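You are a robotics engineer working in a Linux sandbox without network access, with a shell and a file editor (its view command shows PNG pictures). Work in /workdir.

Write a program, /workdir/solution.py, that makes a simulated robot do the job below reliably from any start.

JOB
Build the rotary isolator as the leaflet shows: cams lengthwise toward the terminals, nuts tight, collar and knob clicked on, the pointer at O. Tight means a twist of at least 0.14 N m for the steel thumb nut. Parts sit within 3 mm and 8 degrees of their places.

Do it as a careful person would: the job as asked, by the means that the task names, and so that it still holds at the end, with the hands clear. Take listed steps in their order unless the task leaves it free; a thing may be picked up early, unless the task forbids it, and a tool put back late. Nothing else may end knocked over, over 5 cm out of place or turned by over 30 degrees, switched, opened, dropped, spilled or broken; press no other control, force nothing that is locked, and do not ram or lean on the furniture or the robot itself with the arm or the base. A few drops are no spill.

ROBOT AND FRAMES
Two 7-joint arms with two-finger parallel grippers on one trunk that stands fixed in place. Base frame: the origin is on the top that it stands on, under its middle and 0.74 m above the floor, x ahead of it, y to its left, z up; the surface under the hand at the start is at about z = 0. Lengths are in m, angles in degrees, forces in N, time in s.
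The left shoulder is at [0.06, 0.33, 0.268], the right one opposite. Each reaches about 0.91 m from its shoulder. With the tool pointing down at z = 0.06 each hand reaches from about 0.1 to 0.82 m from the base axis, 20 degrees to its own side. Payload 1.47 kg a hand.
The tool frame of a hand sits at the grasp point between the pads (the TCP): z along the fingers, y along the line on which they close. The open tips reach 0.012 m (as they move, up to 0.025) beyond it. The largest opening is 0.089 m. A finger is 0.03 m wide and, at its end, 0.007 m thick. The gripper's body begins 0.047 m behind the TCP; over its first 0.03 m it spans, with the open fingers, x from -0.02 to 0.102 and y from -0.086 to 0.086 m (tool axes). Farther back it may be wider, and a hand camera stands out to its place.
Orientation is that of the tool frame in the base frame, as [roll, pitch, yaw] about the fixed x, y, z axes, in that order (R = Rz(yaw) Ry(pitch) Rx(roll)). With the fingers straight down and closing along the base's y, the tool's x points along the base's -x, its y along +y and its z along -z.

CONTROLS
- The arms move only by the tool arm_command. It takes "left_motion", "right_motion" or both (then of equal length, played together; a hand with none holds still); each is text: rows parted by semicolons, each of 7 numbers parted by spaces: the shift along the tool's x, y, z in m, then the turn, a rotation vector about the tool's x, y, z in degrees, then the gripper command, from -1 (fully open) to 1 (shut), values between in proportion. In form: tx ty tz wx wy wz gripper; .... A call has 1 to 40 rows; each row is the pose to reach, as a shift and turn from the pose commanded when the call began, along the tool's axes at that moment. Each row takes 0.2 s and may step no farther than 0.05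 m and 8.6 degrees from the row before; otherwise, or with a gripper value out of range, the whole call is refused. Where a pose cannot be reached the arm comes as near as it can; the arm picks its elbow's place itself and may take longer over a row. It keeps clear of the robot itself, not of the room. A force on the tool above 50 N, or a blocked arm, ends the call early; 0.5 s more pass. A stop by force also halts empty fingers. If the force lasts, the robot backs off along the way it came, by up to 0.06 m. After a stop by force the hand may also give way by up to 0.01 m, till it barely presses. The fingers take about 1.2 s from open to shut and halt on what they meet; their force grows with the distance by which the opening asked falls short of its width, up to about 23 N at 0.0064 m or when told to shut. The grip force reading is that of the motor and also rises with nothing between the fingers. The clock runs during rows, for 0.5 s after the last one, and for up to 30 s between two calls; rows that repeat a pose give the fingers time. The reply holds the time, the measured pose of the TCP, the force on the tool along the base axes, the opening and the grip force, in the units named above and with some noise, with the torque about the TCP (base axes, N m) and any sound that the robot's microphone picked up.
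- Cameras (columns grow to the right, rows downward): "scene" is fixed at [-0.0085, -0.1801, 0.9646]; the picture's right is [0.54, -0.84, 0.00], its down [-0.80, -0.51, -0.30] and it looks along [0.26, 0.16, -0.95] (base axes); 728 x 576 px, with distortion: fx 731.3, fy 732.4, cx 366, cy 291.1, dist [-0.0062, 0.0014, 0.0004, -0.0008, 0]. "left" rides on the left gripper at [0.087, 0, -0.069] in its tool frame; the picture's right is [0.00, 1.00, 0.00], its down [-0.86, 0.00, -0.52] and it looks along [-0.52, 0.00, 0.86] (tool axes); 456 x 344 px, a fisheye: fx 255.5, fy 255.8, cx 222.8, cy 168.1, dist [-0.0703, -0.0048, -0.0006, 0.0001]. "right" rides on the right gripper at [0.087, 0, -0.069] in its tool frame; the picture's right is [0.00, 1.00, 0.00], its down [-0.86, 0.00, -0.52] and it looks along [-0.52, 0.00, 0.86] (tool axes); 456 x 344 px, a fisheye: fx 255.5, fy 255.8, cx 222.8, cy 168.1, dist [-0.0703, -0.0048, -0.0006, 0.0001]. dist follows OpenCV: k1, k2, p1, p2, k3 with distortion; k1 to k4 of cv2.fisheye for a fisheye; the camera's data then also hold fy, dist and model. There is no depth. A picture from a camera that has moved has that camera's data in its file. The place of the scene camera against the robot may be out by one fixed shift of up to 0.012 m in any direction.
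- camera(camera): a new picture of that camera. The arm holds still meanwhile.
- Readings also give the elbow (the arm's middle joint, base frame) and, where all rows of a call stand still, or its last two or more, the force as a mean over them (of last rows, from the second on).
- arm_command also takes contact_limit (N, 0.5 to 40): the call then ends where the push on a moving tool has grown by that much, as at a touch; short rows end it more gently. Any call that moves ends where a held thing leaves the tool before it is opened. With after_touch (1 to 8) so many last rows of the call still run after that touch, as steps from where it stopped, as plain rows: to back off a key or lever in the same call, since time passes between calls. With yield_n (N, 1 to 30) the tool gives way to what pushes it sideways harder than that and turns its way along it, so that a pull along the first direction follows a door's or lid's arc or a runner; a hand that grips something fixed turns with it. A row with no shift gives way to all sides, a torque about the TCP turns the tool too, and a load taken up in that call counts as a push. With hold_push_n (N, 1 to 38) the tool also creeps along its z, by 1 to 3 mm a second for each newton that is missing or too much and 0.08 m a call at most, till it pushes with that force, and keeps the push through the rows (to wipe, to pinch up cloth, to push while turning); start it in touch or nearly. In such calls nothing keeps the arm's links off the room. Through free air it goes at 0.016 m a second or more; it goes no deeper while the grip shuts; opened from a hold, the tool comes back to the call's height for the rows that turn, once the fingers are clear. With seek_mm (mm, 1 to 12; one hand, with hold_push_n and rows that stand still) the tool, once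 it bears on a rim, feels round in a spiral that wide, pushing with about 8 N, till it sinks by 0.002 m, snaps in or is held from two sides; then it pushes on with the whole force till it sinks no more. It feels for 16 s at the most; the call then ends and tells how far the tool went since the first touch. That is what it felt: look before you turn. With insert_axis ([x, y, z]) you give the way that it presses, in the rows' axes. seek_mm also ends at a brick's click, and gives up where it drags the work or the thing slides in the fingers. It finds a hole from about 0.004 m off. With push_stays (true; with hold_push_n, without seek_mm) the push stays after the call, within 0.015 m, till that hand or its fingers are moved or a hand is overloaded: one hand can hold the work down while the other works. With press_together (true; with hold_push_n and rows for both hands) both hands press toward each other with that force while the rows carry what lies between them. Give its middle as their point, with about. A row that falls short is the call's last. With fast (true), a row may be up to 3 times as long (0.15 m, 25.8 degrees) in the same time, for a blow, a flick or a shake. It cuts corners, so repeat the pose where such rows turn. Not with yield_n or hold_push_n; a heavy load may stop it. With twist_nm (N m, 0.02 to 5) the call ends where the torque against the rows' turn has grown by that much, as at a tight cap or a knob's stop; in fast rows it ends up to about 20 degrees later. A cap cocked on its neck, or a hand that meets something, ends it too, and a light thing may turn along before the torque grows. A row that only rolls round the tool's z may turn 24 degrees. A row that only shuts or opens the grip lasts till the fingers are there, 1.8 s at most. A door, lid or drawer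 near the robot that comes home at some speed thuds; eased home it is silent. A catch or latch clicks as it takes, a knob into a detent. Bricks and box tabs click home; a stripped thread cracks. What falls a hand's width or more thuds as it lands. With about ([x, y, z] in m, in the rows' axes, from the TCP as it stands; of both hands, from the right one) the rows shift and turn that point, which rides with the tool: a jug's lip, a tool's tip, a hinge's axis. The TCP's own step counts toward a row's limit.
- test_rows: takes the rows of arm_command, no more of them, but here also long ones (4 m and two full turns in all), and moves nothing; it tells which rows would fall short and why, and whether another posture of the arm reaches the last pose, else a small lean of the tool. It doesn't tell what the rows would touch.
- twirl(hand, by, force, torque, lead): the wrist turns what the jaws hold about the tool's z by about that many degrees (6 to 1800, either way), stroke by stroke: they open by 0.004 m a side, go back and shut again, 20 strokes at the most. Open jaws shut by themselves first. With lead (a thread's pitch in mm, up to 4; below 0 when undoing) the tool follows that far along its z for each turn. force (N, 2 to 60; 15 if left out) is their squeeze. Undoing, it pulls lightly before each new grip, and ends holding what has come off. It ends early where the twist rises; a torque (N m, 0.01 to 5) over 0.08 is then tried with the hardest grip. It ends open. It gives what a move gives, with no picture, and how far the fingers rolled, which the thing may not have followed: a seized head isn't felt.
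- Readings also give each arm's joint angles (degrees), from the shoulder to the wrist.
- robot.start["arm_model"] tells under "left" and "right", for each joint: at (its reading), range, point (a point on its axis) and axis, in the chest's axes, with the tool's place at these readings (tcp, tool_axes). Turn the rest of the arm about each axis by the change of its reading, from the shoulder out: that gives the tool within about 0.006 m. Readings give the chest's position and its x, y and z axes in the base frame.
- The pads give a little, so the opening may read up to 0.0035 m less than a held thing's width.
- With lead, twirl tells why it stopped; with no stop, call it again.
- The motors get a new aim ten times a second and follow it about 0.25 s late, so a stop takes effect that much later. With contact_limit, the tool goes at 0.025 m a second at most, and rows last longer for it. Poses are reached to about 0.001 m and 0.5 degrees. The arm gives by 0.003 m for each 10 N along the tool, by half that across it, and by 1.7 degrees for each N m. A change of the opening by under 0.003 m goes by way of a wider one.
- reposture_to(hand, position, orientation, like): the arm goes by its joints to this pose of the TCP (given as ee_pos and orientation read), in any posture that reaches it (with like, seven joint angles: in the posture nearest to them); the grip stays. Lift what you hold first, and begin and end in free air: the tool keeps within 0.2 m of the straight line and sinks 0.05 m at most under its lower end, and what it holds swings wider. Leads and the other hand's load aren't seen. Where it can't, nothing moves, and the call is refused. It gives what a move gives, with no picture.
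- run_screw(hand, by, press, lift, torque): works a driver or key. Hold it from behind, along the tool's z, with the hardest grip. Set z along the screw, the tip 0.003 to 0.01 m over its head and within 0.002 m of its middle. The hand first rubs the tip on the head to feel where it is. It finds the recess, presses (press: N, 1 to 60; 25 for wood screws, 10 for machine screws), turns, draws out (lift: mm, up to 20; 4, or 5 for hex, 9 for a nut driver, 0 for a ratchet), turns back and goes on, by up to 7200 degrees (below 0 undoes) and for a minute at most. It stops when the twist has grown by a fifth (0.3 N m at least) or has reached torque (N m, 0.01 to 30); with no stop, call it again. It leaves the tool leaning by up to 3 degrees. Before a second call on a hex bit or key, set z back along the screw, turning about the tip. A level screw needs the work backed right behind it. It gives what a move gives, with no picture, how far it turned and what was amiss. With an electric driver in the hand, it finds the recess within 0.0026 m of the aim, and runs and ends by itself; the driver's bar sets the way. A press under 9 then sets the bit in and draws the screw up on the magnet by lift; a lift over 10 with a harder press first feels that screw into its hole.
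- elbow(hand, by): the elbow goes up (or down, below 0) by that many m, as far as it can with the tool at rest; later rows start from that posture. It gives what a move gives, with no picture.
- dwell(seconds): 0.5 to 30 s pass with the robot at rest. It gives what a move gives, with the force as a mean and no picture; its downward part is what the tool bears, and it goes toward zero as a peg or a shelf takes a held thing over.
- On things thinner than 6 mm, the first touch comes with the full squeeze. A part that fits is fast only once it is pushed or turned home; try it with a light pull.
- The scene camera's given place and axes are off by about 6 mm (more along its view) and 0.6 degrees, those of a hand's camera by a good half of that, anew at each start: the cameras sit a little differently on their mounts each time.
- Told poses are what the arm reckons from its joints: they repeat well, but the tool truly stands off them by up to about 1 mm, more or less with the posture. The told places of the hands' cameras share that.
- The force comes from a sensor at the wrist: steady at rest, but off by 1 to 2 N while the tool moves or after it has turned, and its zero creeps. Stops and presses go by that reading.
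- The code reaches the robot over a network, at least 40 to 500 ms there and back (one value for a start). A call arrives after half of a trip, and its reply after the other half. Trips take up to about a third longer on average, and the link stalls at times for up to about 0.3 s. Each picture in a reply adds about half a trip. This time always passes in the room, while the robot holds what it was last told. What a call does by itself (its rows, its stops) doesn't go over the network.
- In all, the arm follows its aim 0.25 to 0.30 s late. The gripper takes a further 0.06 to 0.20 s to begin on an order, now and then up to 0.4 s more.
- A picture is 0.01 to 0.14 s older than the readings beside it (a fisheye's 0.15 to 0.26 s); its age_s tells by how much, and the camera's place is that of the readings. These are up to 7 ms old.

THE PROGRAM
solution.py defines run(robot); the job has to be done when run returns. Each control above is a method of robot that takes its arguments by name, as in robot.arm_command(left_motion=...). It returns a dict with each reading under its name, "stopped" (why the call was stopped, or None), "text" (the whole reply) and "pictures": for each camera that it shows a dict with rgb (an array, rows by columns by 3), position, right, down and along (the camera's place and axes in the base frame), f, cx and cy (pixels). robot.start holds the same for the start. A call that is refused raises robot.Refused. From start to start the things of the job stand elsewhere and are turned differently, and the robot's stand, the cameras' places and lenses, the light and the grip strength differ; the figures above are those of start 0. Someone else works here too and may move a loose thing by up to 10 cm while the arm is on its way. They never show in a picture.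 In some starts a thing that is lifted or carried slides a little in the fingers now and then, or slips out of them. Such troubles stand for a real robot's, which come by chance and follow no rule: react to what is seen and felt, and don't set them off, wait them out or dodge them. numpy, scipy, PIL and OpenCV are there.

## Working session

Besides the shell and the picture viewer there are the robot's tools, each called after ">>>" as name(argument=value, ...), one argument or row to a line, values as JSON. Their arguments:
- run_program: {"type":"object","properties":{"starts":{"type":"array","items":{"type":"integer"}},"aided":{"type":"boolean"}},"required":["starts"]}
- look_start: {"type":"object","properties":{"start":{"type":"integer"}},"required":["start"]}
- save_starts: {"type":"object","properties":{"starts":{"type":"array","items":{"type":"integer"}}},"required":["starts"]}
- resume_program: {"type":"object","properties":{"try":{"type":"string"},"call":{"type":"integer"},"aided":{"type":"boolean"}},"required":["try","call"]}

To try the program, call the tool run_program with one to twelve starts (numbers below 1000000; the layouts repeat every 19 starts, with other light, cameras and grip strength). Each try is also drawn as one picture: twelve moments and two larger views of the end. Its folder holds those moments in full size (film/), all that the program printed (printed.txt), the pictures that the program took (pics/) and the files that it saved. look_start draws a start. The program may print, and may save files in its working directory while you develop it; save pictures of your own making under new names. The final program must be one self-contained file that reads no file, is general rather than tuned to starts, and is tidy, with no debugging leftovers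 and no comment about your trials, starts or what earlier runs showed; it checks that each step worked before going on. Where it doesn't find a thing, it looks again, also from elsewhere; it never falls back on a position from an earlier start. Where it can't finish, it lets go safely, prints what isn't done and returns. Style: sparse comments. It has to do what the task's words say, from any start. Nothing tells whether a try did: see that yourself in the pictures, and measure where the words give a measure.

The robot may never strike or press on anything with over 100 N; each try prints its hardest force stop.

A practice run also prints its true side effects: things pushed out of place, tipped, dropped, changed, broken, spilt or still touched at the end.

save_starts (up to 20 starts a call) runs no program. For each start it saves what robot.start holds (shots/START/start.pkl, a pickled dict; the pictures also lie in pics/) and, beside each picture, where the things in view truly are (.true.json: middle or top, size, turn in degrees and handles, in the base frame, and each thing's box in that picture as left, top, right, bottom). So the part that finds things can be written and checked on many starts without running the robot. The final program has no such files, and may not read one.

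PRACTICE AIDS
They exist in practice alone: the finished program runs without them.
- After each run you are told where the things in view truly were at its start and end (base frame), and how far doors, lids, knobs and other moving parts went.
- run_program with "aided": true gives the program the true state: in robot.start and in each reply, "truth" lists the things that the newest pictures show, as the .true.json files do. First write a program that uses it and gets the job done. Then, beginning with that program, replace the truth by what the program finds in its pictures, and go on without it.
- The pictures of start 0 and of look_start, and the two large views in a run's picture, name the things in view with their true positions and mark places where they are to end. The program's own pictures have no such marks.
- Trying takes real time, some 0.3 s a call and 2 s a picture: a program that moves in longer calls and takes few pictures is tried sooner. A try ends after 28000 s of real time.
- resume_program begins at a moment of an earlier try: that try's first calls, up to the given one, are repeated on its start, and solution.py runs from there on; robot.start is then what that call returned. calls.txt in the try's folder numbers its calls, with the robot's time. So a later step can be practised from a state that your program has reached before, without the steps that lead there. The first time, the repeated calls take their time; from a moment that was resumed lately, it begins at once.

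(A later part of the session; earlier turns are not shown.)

```bash
cd /workdir/dev; cat a_head.py b_shapes.py d_parts.py; sed -n 325,345p f_job.py; cat z_debug.py; cat mk.sh ed.py
```

```text
"""Builds the rotary isolator, finding the parts with the hand cameras.

Lengths are in metres and angles in degrees unless a name or comment says otherwise.
A part's pose is (x, y, z of its underside, yaw, roll, pitch).
"""
import re
from collections import namedtuple
from functools import cached_property
from itertools import product

import cv2
import numpy as np
from scipy.spatial import cKDTree
from scipy.spatial.transform import Rotation

MM = 0.001
UP = np.array([0.0, 0.0, 1.0])


def wrap(angle, period=360.0):
    return (angle + period / 2) % period - period / 2


def unit(angle):
    return np.array([np.cos(np.radians(angle)), np.sin(np.radians(angle)), 0.0])


def bearing(vector):
    return np.degrees(np.arctan2(vector[1], vector[0]))


def distance(a, b):
    return float(np.hypot(a[0] - b[0], a[1] - b[1]))


def turn(yaw, roll=0.0, pitch=0.0):
    return Rotation.from_euler("xyz", [roll, pitch, yaw], degrees=True).as_matrix()


def pose_of(point, spin):
    roll, pitch, yaw = Rotation.from_matrix(spin).as_euler("xyz", degrees=True)
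    return np.array([*point, yaw, roll, pitch])


def tilt_of(spin):
    return np.degrees(np.arccos(np.clip(spin[2, 2], -1, 1)))


def placed(points, pose):
    return points @ turn(*pose[3:]).T + pose[:3]


def finger_reach(gap):
    """How far the fingertips stand beyond the TCP: they swing forward as they close."""
    return np.sqrt(0.055 ** 2 - (gap / 2 - 0.009) ** 2) - 0.0299


# ---------------------------------------------------------------- shapes (drawn in mm)

def oval(width, length=None, at=(0, 0)):
    a = np.linspace(0, 2 * np.pi, 48, endpoint=False)
    return np.c_[width / 2 * np.cos(a), (length or width) / 2 * np.sin(a)] + at


def mirrored(quarter):
    q = np.array(quarter, float)
    return np.vstack([q, q[::-1] * [-1, 1], -q, q[::-1] * [1, -1]])


def box(width, length):
    return mirrored([(width / 2, length / 2)])


def along(loop, step):
    """Evenly spaced points on a closed outline, and its direction at each."""
    closed = np.vstack([loop, loop[:1]])
    run = np.r_[0, np.cumsum(np.linalg.norm(np.diff(closed, axis=0), axis=1))]
    count = max(12, 4 * int(run[-1] / step / 4))
    s = (np.arange(count) + 0.5) / count * run[-1]
    points = np.c_[np.interp(s, run, closed[:, 0]), np.interp(s, run, closed[:, 1])]
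    side = np.diff(closed, axis=0)[np.searchsorted(run, s) - 1]
    return points, side / np.linalg.norm(side, axis=1, keepdims=True)


class Slab:
    """An outline with holes, extruded between two heights; `edges` names those that show."""
    GRAIN, HALF = 0.25 * MM, 300

    def __init__(self, outline, foot, top, holes=(), edges="top foot"):
        self.loops = [np.array(loop, float) * MM for loop in (outline, *holes)]
        self.foot, self.top, self.edges = foot * MM, top * MM, edges
        mask = np.zeros((2 * self.HALF + 1,) * 2, np.uint8)
        cv2.fillPoly(mask, [np.int32(16 * (loop / self.GRAIN + self.HALF)) for loop in self.loops], 1, shift=4)
        self.depth = self.GRAIN * (cv2.distanceTransform(mask, cv2.DIST_L2, 5)
                                   - cv2.distanceTransform(1 - mask, cv2.DIST_L2, 5))

    def inside(self, points):
        """How far points lie inside the outline; negative outside."""
        cell = np.clip(np.rint(points[..., :2] / self.GRAIN).astype(int) + self.HALF, 0, 2 * self.HALF)
        return self.depth[cell[..., 1], cell[..., 0]]

    def contains(self, points, by=0.0):
        return (self.inside(points) > by) & (points[..., 2] > self.foot + by) & (points[..., 2] < self.top - by)

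    def hides(self, points, eye):
        low = np.maximum(points[:, 2] + 0.5 * MM, self.foot)
        levels = low[:, None] + np.linspace(0, 1, 24) * (self.top - low)[:, None]
        ray = eye - points
        crossings = points[:, None] + ((levels - points[:, 2:]) / ray[:, 2:])[..., None] * ray[:, None]
        return (low < self.top) & (self.inside(crossings).max(axis=1) > 0.5 * MM)


class Shape:
    """Stacked slabs. `period` is the turn that leaves the first one the same, 0 if it is round.

    `marks` are painted spots that tell its way round, with the colour weights that pick them out.
    """

    def __init__(self, slabs, period, marks=None):
        self.slabs, self.face, self.period, self.marks = slabs, slabs[0], period, marks
        self.height = max(slab.top for slab in slabs)
        self.radius = max(np.linalg.norm(slab.loops[0], axis=1).max() for slab in slabs)
        rims = [(loop, slab.top) for slab in slabs if "top" in slab.edges for loop in slab.loops]
        tops = len(rims)
        rims += [(slab.loops[0], slab.foot) for slab in slabs if "foot" in slab.edges]
        traced = [(*along(loop, max(0.8 * MM, self.radius / 40)), z) for loop, z in rims]
        self.points = np.vstack([np.c_[p, np.full(len(p), z)] for p, _, z in traced])
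        self.tangents = np.vstack([np.c_[t, np.zeros(len(t))] for _, t, _ in traced])
        self.worth = np.concatenate([np.full(len(p), 1 if i < tops else 0.4) for i, (p, _, _) in enumerate(traced)])
        self.hull = np.vstack([np.c_[p, np.full(len(p), slab.top)]
                               for slab in slabs for p in along(slab.loops[0], 3 * MM)[:1]])
        self.skin = np.vstack([np.c_[p, np.full(len(p), z)] for slab in slabs for p in along(slab.loops[0], 2 * MM)[:1]
                               for z in np.linspace(slab.foot, slab.top, int((slab.top - slab.foot) / (2 * MM)) + 2)])
        grid = np.mgrid[-1:1:45j, -1:1:45j].reshape(2, -1).T * self.radius
        grid = grid[self.face.inside(grid) > 1.4 * MM]
        self.face_points = np.c_[grid, np.full(len(grid), self.face.top)]

    def covers(self, points, pose, margin):
        local = (points - pose[:3]) @ turn(*pose[3:])
        return (self.face.inside(local) > -margin) | (np.linalg.norm(local[..., :2], axis=-1) < 16 * MM)

    def hides(self, points, pose, eye):
        back = turn(*pose[3:])
        points, eye = (points - pose[:3]) @ back, (eye - pose[:3]) @ back
        return np.any([slab.hides(points, eye) for slab in self.slabs], axis=0)


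# ---------------------------------------------------------------- the kit

STUD_SPAN = 38
SPINDLE_FOOT = 4 * MM
CROSS = mirrored([(46.8, 5), (42.7, 9.3), (27, 13), (27, 24), (24, 27)])
STUD_HOLES = [oval(6, at=(x, 0)) for x in (-STUD_SPAN, STUD_SPAN)]
STUDS = [Slab(oval(8, at=(x, 0)), 20, 79, edges="") for x in (-STUD_SPAN, STUD_SPAN)]

BASE = Shape([Slab(box(129, 83.5), 0, 3.5, edges="top"), Slab(CROSS, 3.5, 20, [oval(21)]), *STUDS], 180)
STAND = Shape([Slab(box(36, 36), 0, 21.5)], 90)
SPINDLE = Shape([Slab(box(7.7, 7.7), 0, 84)], 90)
LYING_SPINDLE = Shape([Slab(box(84, 7.7), 0, 7.7)], 180)
SPINDLE_IN_STAND = Shape([STAND.face, Slab(box(7.7, 7.7), 21.5, 88, edges="top")], 90)
CAM = Shape([Slab(oval(18.5, 27), 0, 14.3, [box(7.7, 7.7)])], 180)
WAFER = Shape([Slab(CROSS, 0, 14, [oval(30.7), *STUD_HOLES])], 180)
PLATE = Shape([Slab(CROSS, 0, 8, [oval(16.2), *STUD_HOLES], edges="top")], 180)
BUSH = Shape([Slab(oval(22), 8, 15, [oval(11.3)], edges="top"), Slab(oval(16), 0, 8, [oval(11.3)], edges="")], 0)
NUT = Shape([Slab(oval(22.2), 4.5, 14, [oval(5.3)], edges="top"), Slab(oval(13), 0, 4.5, [oval(5.3)], edges="")], 0)
COLLAR = Shape([Slab(mirrored([(26, 26.5), (24.5, 28)]), 0, 9.3, [oval(21.8)]),
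                Slab(oval(50), 9.3, 21.3, [oval(44)], edges="top")], 180,
               marks=([(0, 23.5, 21.3), (23.5, 0, 21.3)], (-1, 0, 0)))
KNOB = Shape([Slab(oval(43), 0, 11.3),
              Slab([(6.6, -19.5), (6.6, 10.6), (0, 21), (-6.6, 10.6), (-6.6, -19.5)], 11.3, 30.8, edges="top"),
              Slab(box(7.7, 7.7), 0, 5, edges="")], 0,
             marks=([(-2, 11, 30.8), (2, 11, 30.8), (0, 15, 30.8)], (0, 0.5, 0.5)))

ANY, NEUTRAL = (-9, 9), (-0.35, 0.35)


class Kind:
    """A kind of part: its colour against the mat, and how it is gripped.

    A grip is (x, y, direction along the pads, width) on the part, in mm, with the tips `tips` mm
    above its underside. The first grip is the one to fit it with; the others only serve to fetch it.
    """

    def __init__(self, name, shape, match, light=ANY, green=ANY, warm=NEUTRAL, patchy=9, tips=5, grips=()):
        self.name, self.shape, self.match = name, shape, match
        self.body = LYING_SPINDLE if shape is SPINDLE_IN_STAND else shape
        self.colour = np.array([light, green, warm, (0, patchy)])
        self.tips, self.grips = tips * MM, grips

    @cached_property
    def solid(self):
        return Solid(self.body)

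    def has_hue(self, hues):
        low, high = (self.colour[1:3] if self.body is self.shape else np.array([ANY, NEUTRAL])).T
        return ((low - 0.1 < hues) & (hues < high + 0.1)).all(axis=-1)

    def has_colour(self, colour):
        return bool(((self.colour[:, 0] <= colour) & (colour <= self.colour[:, 1])).all())


CROSS_GRIPS = [(0, 0, 0, 54), (10, 0, 0, 54), (-10, 0, 0, 54), (0, 31, 90, 54), (0, -31, 90, 54)]
KINDS = {kind.name: kind for kind in (
    Kind("base", BASE, 0.6),
    Kind("spindle", SPINDLE_IN_STAND, 0.5, green=(-0.25, 0), warm=(0.4, 1), tips=50, grips=[(0, 0, 0, 8)]),
    Kind("cam", CAM, 0.72, light=(0.2, 9), grips=[(0, 0, 90, 18.5), (0, 0, 0, 27), (0, 0, 50, 23), (0, 0, 130, 23)]),
    Kind("brown wafer", WAFER, 0.55, green=(-0.4, -0.08), warm=(0.4, 1.15), grips=CROSS_GRIPS),
    Kind("black wafer", WAFER, 0.55, light=(-9, -0.2), grips=CROSS_GRIPS),
    Kind("grey wafer", WAFER, 0.55, light=(-0.2, 9), grips=CROSS_GRIPS),
    Kind("top plate", PLATE, 0.6, patchy=0.25, tips=2, grips=CROSS_GRIPS),
    Kind("bush", BUSH, 0.72, green=(-0.12, 0.5), warm=(0.35, 2.5), tips=8.5, grips=[(0, 0, 0, 22)]),
    Kind("nut", NUT, 0.72, patchy=0.2, grips=[(0, 0, 0, 22)]),
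    Kind("collar", COLLAR, 0.45, green=(-0.35, 0.5), warm=(0.5, 9), tips=3, grips=[(0, 0, 0, 56), (0, 0, 90, 52)]),
    Kind("knob", KNOB, 0.45, green=(-9, -0.42), warm=(0.6, 9), tips=15, grips=[(0, -2, 90, 13)]))}


            self.bench.loose.append(Thing(hold.kind, pose, 2.5))
        else:
            self.astray = spot
        self.release(arm, 14 * MM)

    def stand(self):
        return next((pose for shape, pose in self.bench.fixed if shape is STAND), np.zeros(6))

    def refill_stand(self):
        self.bench.loose.append(Thing(KINDS["spindle"], self.stand(), 2.5))
        self.bench.fixed = [entry for entry in self.bench.fixed if entry[0] is not STAND]

    def put_back_spindle(self):
        hold, stand = self.hold, self.stand()
        seat = stand + [0, 0, SPINDLE_FOOT, 90 * round(wrap(hold.pose()[3] - stand[3]) / 90), 0, 0]
        stop = hold.station(seat)
        self.carry(raised(stop, hold.travel_z()), raised(stop, stop[2] + STAND.height), within=0.7 * MM)
        self.work_down(seat)
        self.refill_stand()
        self.release(hold.arm, 8 * MM)



# ======== development instrumentation
import pickle as _pk, traceback as _tb, sys as _sys, time as _time
np.set_printoptions(suppress=True, precision=1, linewidth=200)
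LOG, SNAPS, OUT = [], [], []
ST = dict(n=0, t=0.0, truth=None, job=None, tag='', n0=0)
_print = print
def P(*a): OUT.append(' '.join(map(str, ('[%d %.0f]' % (ST['n'] + ST['n0'], ST['t']), *a))))
def print(*a): P('PRINT', *a); _print(*a)
class Spy:
    def __init__(self, robot): self._r = robot; self.start = robot.start; self.Refused = robot.Refused
    def __getattr__(self, name):
        def f(**k):
            try: r = getattr(self._r, name)(**k)
            except self._r.Refused as e:
                P('REFUSED', name, str(e)[:200]); raise
            finally: ST['n'] += 1
            ST['t'] = r.get('time_s', ST['t'])
            if r.get('truth'): ST['truth'] = r['truth']
            if name != 'test_rows':
                extra = [l for l in r['text'].split('\n') if l.strip() and not any(l.startswith(p) for p in ('time_s', 'left_', 'right_', 'chest', 'stopped')) and 'joints allow' not in l]
                opts = {a: round(float(b), 3) for a, b in k.items() if a in ('contact_limit', 'by', 'torque', 'twist_nm')}
                if name != 'camera' and (extra or r.get('stopped') or name == 'twirl' or 'twist_nm' in k):
                    h = k.get('hand') or ('left' if 'left_motion' in k else 'right')
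                    hold = ST['job'].hold if ST['job'] else None
                    if 'left the tool' in (r.get('stopped') or ''): ST['drop'] = ST['n']
                    P(name[:5], opts, 'at', np.array(r[h + '_ee_pos']) * 1000, ('part z %.1f' % (1000 * (r[h + '_ee_pos'][2] - hold.offset[2] - hold.slide)) if hold else ''), 'F', r[h + '_ft_force'], 'gap', r[h + '_finger_gap'], 'J7', r[h + '_joint angles'][6], 'Tz', r[h + '_torque'][2], '|', (r.get('stopped') or '-').replace('the force on the tool changed by as much as was asked', 'TOUCH').replace('the commanded pose now lies on the row\'s line, as far along as the tool got', 'line').replace('the twist at the wrist rose to the torque asked for', 'TORQUE'), '|', ' / '.join(extra)[:300])
            return r
        return f
_look0 = Arm.look
def _look(self):
    v = _look0(self)
    j = ST['job']; h = j.hold
    LOG.append(dict(tag=_sys._getframe(1).f_code.co_name, step=len(STEPS) - len(j.wanted), arm=self.name, pic=v.lens, at=self.at, axes=self.axes, gap=self.gap, mount=self.mount.copy(), truth=ST['truth'], t=ST['t'], n=ST['n'] + ST['n0'],
                    hold=h.pose() if h else None, v=2, base=j.base.get(self)))
    if ST['n'] - ST.get('drop', -99) < 8: P('AFTER DROP', _true(j.wanted[0], np.r_[self.at[:2], 0]))
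    return v
Arm.look = _look
def _true(name, pose):
    T = [t for t in ST['truth'] or [] if name.split()[0] in t['name'] and name.split()[-1] in t['name']]
    if not T: return ''
    t = min(T, key=lambda t: np.linalg.norm(np.subtract(t['centre'], pose[:3])))
    return 'truth %s z%s yaw %s tilt %s' % (np.array(t['centre'][:2]) * 1000, t.get('foot_top_z'), t.get('yaw'), t.get('tilt'))
def _wrap(cls, name, after=None, before=None):
    f = getattr(cls, name)
    def g(self, *a, **k):
        if before: before(self, *a, **k)
        r = f(self, *a, **k)
        if after: after(self, r, *a, **k)
        return r
    setattr(cls, name, g)
def _pp(p): return '%s %s' % (np.array(p[:3]) * 1000, np.array(p[3:]).round(1))
def _shape_name(shape): return next(n for n, v in globals().items() if v is shape)
def _snap(s, *a):
    b = s.bench
    SNAPS.append(_pk.dumps(dict(n=ST['n'] + ST['n0'], wanted=list(s.wanted), base={a.name: p for a, p in s.base.items()},
        arms={a.name: {k: v for k, v in vars(a).items() if k not in ('robot', 'reply', 'bench')} for a in s.arms}, replies={a.name: {k: v for k, v in a.reply.items() if k not in ('pictures', 'truth')} for a in s.arms},
        loose=[(t.kind.name, t.pose, t.quality) for t in b.loose], fixed=[(_shape_name(sh), p) for sh, p in b.fixed],
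        last={k.name: p for k, p in b.last_place.items()}, bare=np.packbits(b.bare))))
    P('======== step', len(STEPS) - len(s.wanted), a[0])
_wrap(Job, 'fit_part', None, _snap)
_wrap(Job, 'calibrate', lambda s, r, arm, rough: P('base', arm.name, _pp(r), 'mount', arm.mount * 1000))
_wrap(Job, 'survey', lambda s, r: P('loose', '; '.join('%s %.0f,%.0f,%.0f q%.2f' % (t.kind.name, *(t.pose[:2] * 1000), t.pose[3], t.quality) for t in s.bench.loose)))
_wrap(Job, 'plan', lambda s, g, t, ref: P('plan', t.kind.name, g.arm.name, g.grip, 'lean', g.lean, _pp(g.station(t.pose)), 'room %.0f' % (1000 * room(g.station(t.pose), g.opening, s.bench.obstacles(but=t))), 'FETCH' * g.fetch))
_wrap(Job, 'grab', lambda s, g, t, gr: g or P('GRAB FAILED', t.kind.name, 'z %.0f' % (1000 * gr.arm.at[2]), _pp(t.pose), _true(t.kind.name, t.pose)))
_wrap(Job, 'take', lambda s, r, g, t, p: P('take', t.kind.name, _pp(p), 'gap', g.arm.gap, 'offset', s.hold.offset * 1000, _true(t.kind.name, p)))
_wrap(Job, 'view_from', None, lambda s, arm, l: len(s.base) > 1 and P('SEARCH', arm.name, l))
_wrap(Job, 'release', None, lambda s, arm, *a: s.hold and P('release', s.hold.kind.name, _pp(s.hold.pose()), 'F', arm.force))
_wrap(Hold, 'watch', lambda s, r, *a: P('watch', r, 'slide %.1f' % (1000 * s.slide), 'z %.1f' % (1000 * s.pose()[2]), _true(s.kind.name, s.pose())))
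_wrap(Halted, '__init__', None, lambda s, *a: P('HALTED', a))
_fit = fit
def fit(shape, views, pose, *a, **k):
    r = _fit(shape, views, pose, *a, **k)
    who = _sys._getframe(1).f_code.co_name
    if who in ('is_seated', 'fit_with_mount', 'confirm', 'memorise') or who == 'watch' and a[0][0]:
        j = ST['job']
        P('fit', who, 'd', _pp(r[0] - pose), 'score %.2f' % r[1], ('expected ' + _pp(pose) + _true(j.wanted[0], pose)) if who != 'fit_with_mount' else '')
    return r
_init = Job.__init__
def _job_init(self, robot): ST['job'] = self; self.hold = None; _init(self, robot)
Job.__init__ = _job_init
_run = run
def run(robot):
    t0 = _time.time()
    try: _run(Spy(robot))
    except Exception: print(_tb.format_exc())
    finally:
        P('end; real %.0f s, %d pictures' % (_time.time() - t0, len(LOG)))
        _pk.dump(LOG, open('log.pkl', 'wb')); _pk.dump(SNAPS, open('snaps.pkl', 'wb')); open('out.txt', 'w').write('\n'.join(OUT) + '\n')
def _tt(name, p):
    T = [t for t in ST['truth'] or [] if name.split()[0] in t['name'] and name.split()[-1] in t['name']]
    t = min(T, key=lambda t: np.linalg.norm(np.subtract(t['centre'], p[:3])), default=None)
    return 'truth none' if not t else 'truth d %s tilt %s' % ((np.array(t['centre']) - p[:3]) * 1000, t.get('tilt'))
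def _insp(s, r, kind, spot, spread):
    P('INSPECT', kind.name, spot * 1000, 'spread %.0f' % (1000 * spread), '->', r and '%s tilt %.0f match %.2f score %.2f mat %d views %d z %s' % (r.middle * 1000, tilt_of(r.spins[0]), r.match, r.score, r.on_mat, len(r.views), [int(1000 * v.tool_at[2]) for v in r.views]), _tt(kind.name, r.middle if r else spot))
    if r:
        for l in LOG[-len(r.views):]: l.update(tag='inspect', name=kind.name, spot=spot, spread=spread, found=(r.middle.copy(), r.spins[0], r.score), known=[(_shape_name(sh), p) for sh, p in s.bench.known()], bare=np.packbits(s.bench.bare))
_wrap(Job, 'inspect', _insp)
_wrap(Stray, 'at_rest', lambda s, r: r and P('AT REST', _pp(r.pose)))
_wrap(Job, 'plan_for_stray', lambda s, r, *a: P('STRAY PLAN none') if not r[0] else P('STRAY PLAN', r[0].name, 'cost %.1f' % r[1].cost, _pp(r[1].stop), 'wrist %.0f' % r[0].wrist(r[1].stop), 'w %.0f o %.0f' % (1000 * r[1].width, 1000 * r[1].opening), _shape_name(r[1].shape)))
_wrap(Job, 'seize', lambda s, r, st, arm, g: P('SEIZE', r, 'gap', arm.gap, s.hold and 'upright lean %.0f' % s.hold.lean, 'J', arm.joints))
_wrap(Job, 'set_on_mat', None, lambda s, path, stop, spot: P('SET ON MAT', _pp(stop), 'wrist %.0f' % s.hold.arm.wrist(stop)))
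_wrap(Arm, 'detour', lambda s, r, g: r and P('DETOUR', s.name, _pp(s.here), '->', _pp(g)))
_wrap(Job, 'doubt', None, lambda s, t: P('DOUBT', t.kind.name))
#!/bin/bash
cd /workdir/dev
cat a_head.py b_shapes.py c_view.py d_parts.py d_find.py d_tumble.py e_arm.py e_stray.py f_job.py > ../solution.py
[ "$1" = final ] || cat z_debug.py $1 >> ../solution.py
python3 -c "exec(open('../solution.py').read())" && wc -l ../solution.py
def sub(f, a, b):
    s = open(f).read(); assert s.count(a) == 1, (f, a, s.count(a)); open(f, 'w').write(s.replace(a, b))
def between(f, a, b, new):
    s = open(f).read(); assert s.count(a) == 1, (f, a, s.count(a)); i = s.index(a); j = s.index(b, i); open(f, 'w').write(s[:i] + new + s[j:])
```

```bash
cd /workdir/dev; cat c_view.py; cat util.py t25.py t37.py mkresume.py
```

```text
# ---------------------------------------------------------------- pictures

def lookup(image, pixels):
    column, row = (np.clip(np.int32(pixels[..., i] + 0.5), 0, image.shape[1 - i] - 1) for i in (0, 1))
    return image[row, column]


def camera_on_tool(picture, tool_at, tool_axes):
    """The given place (m) and rotation vector (rad) of a hand's camera in its tool frame."""
    axes = tool_axes.T @ np.array([picture["right"], picture["down"], picture["along"]], float).T
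    return np.r_[(picture["position"] - tool_at) @ tool_axes, Rotation.from_matrix(axes).as_rotvec()]


class View:
    """A hand camera's picture; `mount` is where the camera sits on the tool."""

    def __init__(self, picture, tool_at, tool_axes, gap, mount):
        self.lens = picture
        self.tool_at, self.tool_axes, self.gap = tool_at, tool_axes, gap
        self.rgb = cv2.GaussianBlur(np.float32(picture["rgb"]), (0, 0), 0.6)
        self.remount(mount)
        hues = chroma(self.rgb[::4, ::4]).reshape(-1, 2)
        hues = hues[(np.abs(hues[:, 1]) < 0.3) & (self.rgb[::4, ::4, 1].ravel() > 40)]
        self.mat = np.median(hues[hues[:, 0] > np.percentile(hues[:, 0], 90) - 0.08], axis=0)

    def foreign(self, colours):
        """0 for the colour of the mat, 1 for any other."""
        away = np.linalg.norm((chroma(colours) - self.mat) * [1, 0.35], axis=-1)
        return np.clip((away - 0.06) / 0.07, 0, 1)

    def remount(self, mount):
        self.eye = self.tool_at + self.tool_axes @ mount[:3]
        self.axes = self.tool_axes @ Rotation.from_rotvec(mount[3:]).as_matrix()

    def project(self, points):
        q = (points - self.eye) @ self.axes
        off_axis = np.hypot(q[..., 0], q[..., 1]) + 1e-12
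        angle = np.minimum(np.arctan2(off_axis, q[..., 2]), 1.5)
        scale = angle * np.polyval([*self.lens["dist"][3::-1], 1], angle ** 2) / off_axis
        return np.stack([self.lens["cx"] + self.lens["f"] * scale * q[..., 0],
                         self.lens["cy"] + self.lens["fy"] * scale * q[..., 1]], axis=-1)

    def ground(self):
        """Where each pixel's ray meets the mat."""
        rows, columns = np.indices(self.rgb.shape[:2])
        x, y = (columns - self.lens["cx"]) / self.lens["f"], (rows - self.lens["cy"]) / self.lens["fy"]
        radius, angles = np.hypot(x, y) + 1e-9, np.linspace(0, 1.3, 100)
        angle = np.interp(radius, angles * np.polyval([*self.lens["dist"][3::-1], 1], angles ** 2), angles)
        rays = np.dstack([x, y, radius / np.tan(angle)]) @ self.axes.T
        return self.eye - rays * self.eye[2] / np.minimum(rays[..., 2:], -0.01)

    def sample(self, pixels):
        grid = np.float32(pixels).reshape(len(pixels), -1, 2)
        colours = cv2.remap(self.rgb, grid, None, cv2.INTER_CUBIC, borderMode=cv2.BORDER_REPLICATE)
        return colours.reshape(*pixels.shape[:-1], 3)

    def shows(self, points):
        """Which points lie in the picture and are not behind the hand itself."""
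        pixels = self.project(points)
        rows, columns = self.rgb.shape[:2]
        seen = ((pixels > 4) & (pixels < [columns - 5, rows - 5])).all(axis=-1)
        seen &= np.hypot(pixels[..., 0] - self.lens["cx"], pixels[..., 1] - self.lens["cy"]) < 0.87 * self.lens["f"]
        p = (points - self.tool_at) @ self.tool_axes
        eye = (self.eye - self.tool_at) @ self.tool_axes
        tip, pad = finger_reach(self.gap), self.gap / 2
        blocks = [((-0.045, -0.1, -0.2), (0.045, 0.1, -0.042))]
        for half, near, far, end in ((0.0165, 0.0003, 0.009, 0.001), (0.0165, 0.0003, 0.015, -0.008),
                                     (0.018, -0.002, 0.021, -0.037), (0.018, 0.0, 0.045, -0.048)):
            blocks += [((-half, pad + near, -0.1), (half, pad + far, tip + end)),
                       ((-half, -pad - far, -0.1), (half, -pad - near, tip + end))]
        step = 1 / (p - eye + 1e-12)
        for low, high in blocks:
            a, b = (low - eye) * step, (high - eye) * step
            enter, leave = np.minimum(a, b).max(axis=-1), np.maximum(a, b).min(axis=-1)
            seen &= ~((enter < leave) & (enter < 1) & (leave > 0))
        return seen

    def visible(self, shape, pose, points, others=()):
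        world = placed(points, pose)
        seen = self.shows(world)
        for blocker, where in ((shape, pose), *others):
            seen &= ~blocker.hides(world, where, self.eye)
        return seen

    def edges(self, points, tangents, reach):
        """The strongest colour step within `reach` pixels across each edge point."""
        pixels = self.project(points)
        side = self.project(points + 0.1 * MM * tangents) - pixels
        side /= np.linalg.norm(side, axis=1, keepdims=True) + 1e-12
        across = side[:, ::-1] * [1, -1]
        s = np.arange(-reach - 1, reach + 1.01, 0.25)
        line = pixels[:, None] + s[:, None] * across[:, None]
        profile = sum(self.sample(line + k * side[:, None]) for k in (-1, 0, 1)) / 3
        steps = profile[:, 4:] - profile[:, :-4]
        steps = np.hypot(np.linalg.norm(steps, axis=2), steps @ [-1.0, 2.0, -1.0])
        steps /= np.sqrt(np.maximum(profile[:, 2:-2].mean(axis=2), 0) / 100 + 0.1)
        s = s[3:-3]
        before, here, after = steps[:, :-2], steps[:, 1:-1], steps[:, 2:]
        peaks = here * ((here >= before) & (here > after)) * np.exp(-0.5 * (s / reach) ** 2)
        row, best = np.arange(len(points)), peaks.argmax(axis=1)
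        a, b, c = before[row, best], here[row, best], after[row, best]
        offset = s[best] + 0.25 * np.clip(0.5 * (a - c) / np.minimum(a - 2 * b + c, -1e-6), -1, 1)
        weight = np.clip((b - 4) / 12, 0, 1) * (peaks[row, best] > 0)
        return pixels + offset[:, None] * across, across, weight


def fit(shape, views, pose, slack, reaches=(4, 2.5, 1.5), others=(), mount=None):
    """Moves a pose (and a camera mount, in place) till the shape's edges lie on those seen.

    `slack` is how far each of the pose's six numbers is expected to be off; 0 holds it.
    Returns the pose and the share of its visible edges that were found.
    """
    slack = np.array([*slack, *([5 * MM] * 3 + [0.01] * 3 if mount is not None else [])], float)
    if not (shape.period or shape.marks):
        slack[3] = 0
    start = np.array([*pose, *(mount if mount is not None else [])], float)
    free = np.flatnonzero(slack)
    found = []

    def unpack(change):
        state = start.copy()
        state[free] += change * slack[free]
        if mount is not None:
            for view in views:
                view.remount(state[6:])
        return state

    def misses(change):
        at = unpack(change)[:6]
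        return np.concatenate([((view.project(placed(shape.points[seen], at)) - target) * across).sum(axis=1)
                               for view, seen, target, across, _ in found])

    change = np.zeros(len(free))
    for reach in reaches:
        at, found = unpack(change)[:6], []
        for view in views:
            seen = view.visible(shape, at, shape.points, others)
            if seen.sum() >= 8:
                tangents = shape.tangents[seen] @ turn(*at[3:]).T
                found.append((view, seen, *view.edges(placed(shape.points[seen], at), tangents, reach)))
        if not found:
            return start[:6], 0.0
        worth = np.concatenate([shape.worth[seen] for _, seen, *_ in found])
        strength = np.concatenate([entry[4] for entry in found])
        for _ in range(4):
            miss = misses(change)
            slope = np.array([(misses(change + 1e-4 * e) - miss) / 1e-4 for e in np.eye(len(free))]).T
            w = worth * strength / (1 + (miss / (0.3 * reach)) ** 2) ** 2
            change -= np.linalg.solve(slope.T @ (slope * w[:, None]) + np.eye(len(free)), slope.T @ (w * miss) + change)
    hits = np.exp(-0.5 * (misses(change) / 0.6) ** 2) * np.minimum(1, 2 * strength)
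    state = unpack(change)
    if mount is not None:
        mount[:] = state[6:]
    return state[:6], float(hits @ worth / max(worth.sum(), 0.25 * shape.worth.sum()))


import pickle, numpy as np, cv2, os
D=os.path.dirname(os.path.abspath(__file__))
def src(*names): return ''.join(open(f'{D}/{n}.py').read() for n in names)
def overlay(g, view, shape, pose, others=(), z=5, half=None, flip=True):
    P=g['placed'](shape.points,np.array(pose,float)); uv=view.project(P); seen=view.visible(shape,np.array(pose,float),shape.points,others)
    c=(uv.min(0)+uv.max(0))/2; half=half or int((uv.max(0)-uv.min(0)).max()/2+8)
    S=400; z=S/(2*half)
    M=np.array([[z,0,S/2-z*c[0]],[0,z,S/2-z*c[1]]])
    if flip: M=np.array([[-z,0,S/2+z*c[0]],[0,-z,S/2+z*c[1]]])
    im=cv2.warpAffine(np.ascontiguousarray(view.lens['rgb'][...,::-1]),M,(S,S),flags=cv2.INTER_CUBIC)
    for p in uv[seen]: cv2.circle(im,tuple(np.int32(16*(M@[*p,1]))),14,(255,255,0),-1,cv2.LINE_AA,4)
    return im
def sheet(ims,n=5,name='a',S=400):
    ims=[cv2.resize(i,(S,S),interpolation=cv2.INTER_AREA) for i in ims]
    while len(ims)%n: ims.append(np.zeros_like(ims[0]))
    cv2.imwrite(f'{D}/../v/{name}.png',np.vstack([np.hstack(ims[i:i+n]) for i in range(0,len(ims),n)]))
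def load(run): return pickle.load(open(f'{D}/../runs/{run}/log.pkl','rb'))
def mkview(g,l,mount=None):
    m=l['mount'] if mount is None else mount
    if not l.get('v'):
        R=g['Rotation']; c=g['camera_on_tool'](l['pic'],l['at'],l['axes']); A=R.from_rotvec(c[3:])
        m=np.r_[c[:3]+A.apply(m[:3]),(A*R.from_rotvec(m[3:])).as_rotvec()]
    return g['View'](l['pic'],l['at'],l['axes'],l['gap'],m)
def raw(l): return np.ascontiguousarray(l['pic']['rgb'][::-1,::-1,::-1])
from util import *
import sys,time,glob
g={}; exec(src('a_head','b_shapes','c_view','d_parts','d_find','d_tumble','e_arm','e_stray'),g); globals().update(g)
np.set_printoptions(suppress=True,precision=1,linewidth=200)
NAMES={'WAFER':'grey wafer','CAM':'cam','PLATE':'top plate','BUSH':'bush','NUT':'nut','COLLAR':'collar','KNOB':'knob','SPINDLE_IN_STAND':'spindle'}
def groups(run):
    out={}
    for l in load(run):
        if 'found' in l: out.setdefault((l['found'][2],),[]).append(l)
    return [(run,ls) for ls in out.values()]
def bench_of(l):
    b=Bench(); b.bare=np.unpackbits(l['bare'])[:b.bare.size].reshape(b.bare.shape)>0
    for n,p in l['known']:
        if p[2]==0 and n in NAMES: b.loose.append(Thing(KINDS[NAMES[n]],p,2))
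        else: b.fixed.append((g[n],p))
    return b
def one(a):
    run,ls=a; l=ls[-1]; k=KINDS[l['name']]; b=bench_of(l); views=[mkview(g,x) for x in ls]
    T=[t for x in ls for t in x['truth'] if k.name.split()[0] in t['name'] and k.name.split()[-1] in t['name']]
    seen=plainly_seen(views,l['spot'],[x for x in KINDS.values() if x is not k and x.name not in('base','spindle')])
    odd=[t.kind.name for t in seen if not any(t.kind.name.split()[0] in u['name'] and distance(u['centre'],t.pose)<.004 and u['tilt']%180<3 for x in ls for u in x['truth'])]
    for t in seen[::-1]: b.enter(t)
    s=Stray(k,views,b,l['spot'],l['spread'])
    d=min([np.linalg.norm(s.middle-t['centre']) for t in T]+[9])
    return '%s:%-4d %-11s was %.2f now %.2f %s err %.0f %s'%(run[4:],l['n'],k.name,l['found'][2],s.score,'true ' if d<.006 else 'FALSE',d*1000,odd or '')
if __name__=='__main__':
    from multiprocessing import Pool
    G=[x for r in sys.argv[1:] for x in groups(r)]
    G=[x for x in G if 0.1<x[1][0]['found'][2]<0.9]
    with Pool(2) as P: res=P.map(one,G,chunksize=4)
    for r in sorted(res,key=lambda r:(('FALSE' in r),r.split('now')[1])): print(r)
from util import *
import sys
L=load(sys.argv[1]); lo,hi=int(sys.argv[2]),int(sys.argv[3])
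ims=[]
for l in L:
    if lo<=l['n']<=hi:
        im=raw(l); cv2.putText(im,f"{l['n']} {l['arm']} {np.int32(l['at']*1000)}",(5,20),0,0.6,(0,255,255),2); ims.append(im)
while len(ims)%3: ims.append(0*ims[0])
cv2.imwrite('../v/a.png',np.vstack([np.hstack(ims[i:i+3]) for i in range(0,len(ims),3)]))
"""usage: mkresume.py RUN STEP [extra.py] -> solution.py that resumes RUN at STEP; prints the call number"""
import sys, pickle, base64, zlib, subprocess
run, step = sys.argv[1], int(sys.argv[2])
raw = [s for s in pickle.load(open(f'/workdir/runs/{run}/snaps.pkl', 'rb')) if 13 - len(pickle.loads(s)['wanted']) == step][0]
open('/workdir/dev/_resume.py', 'w').write('''
import base64 as _b, zlib as _z
_S = _pk.loads(_z.decompress(_b.b64decode(%r)))
ST['n0'] = _S['n']
def _ai(self, robot, name, bench): vars(self).update(_S['arms'][name]); self.robot = robot; self.bench = bench; self.reply = _S['replies'][name]
Arm.__init__ = _ai
def _survey(s):
    b = s.bench; s.wanted = _S['wanted']; s.base = {a: _S['base'][a.name] for a in s.arms}
    b.loose = [Thing(KINDS[k], p, q) for k, p, q in _S['loose']]; b.fixed = [(globals()[n], p) for n, p in _S['fixed']]
    b.last_place = {KINDS[k]: p for k, p in _S['last'].items()}; b.bare = np.unpackbits(_S['bare'])[:b.bare.size].reshape(b.bare.shape) > 0
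Job.survey = _survey
''' % base64.b64encode(zlib.compress(raw)) + (open(sys.argv[3]).read() if len(sys.argv) > 3 else ''))
subprocess.run(['/workdir/dev/mk.sh', '_resume.py']); print('call', pickle.loads(raw)['n'])
```

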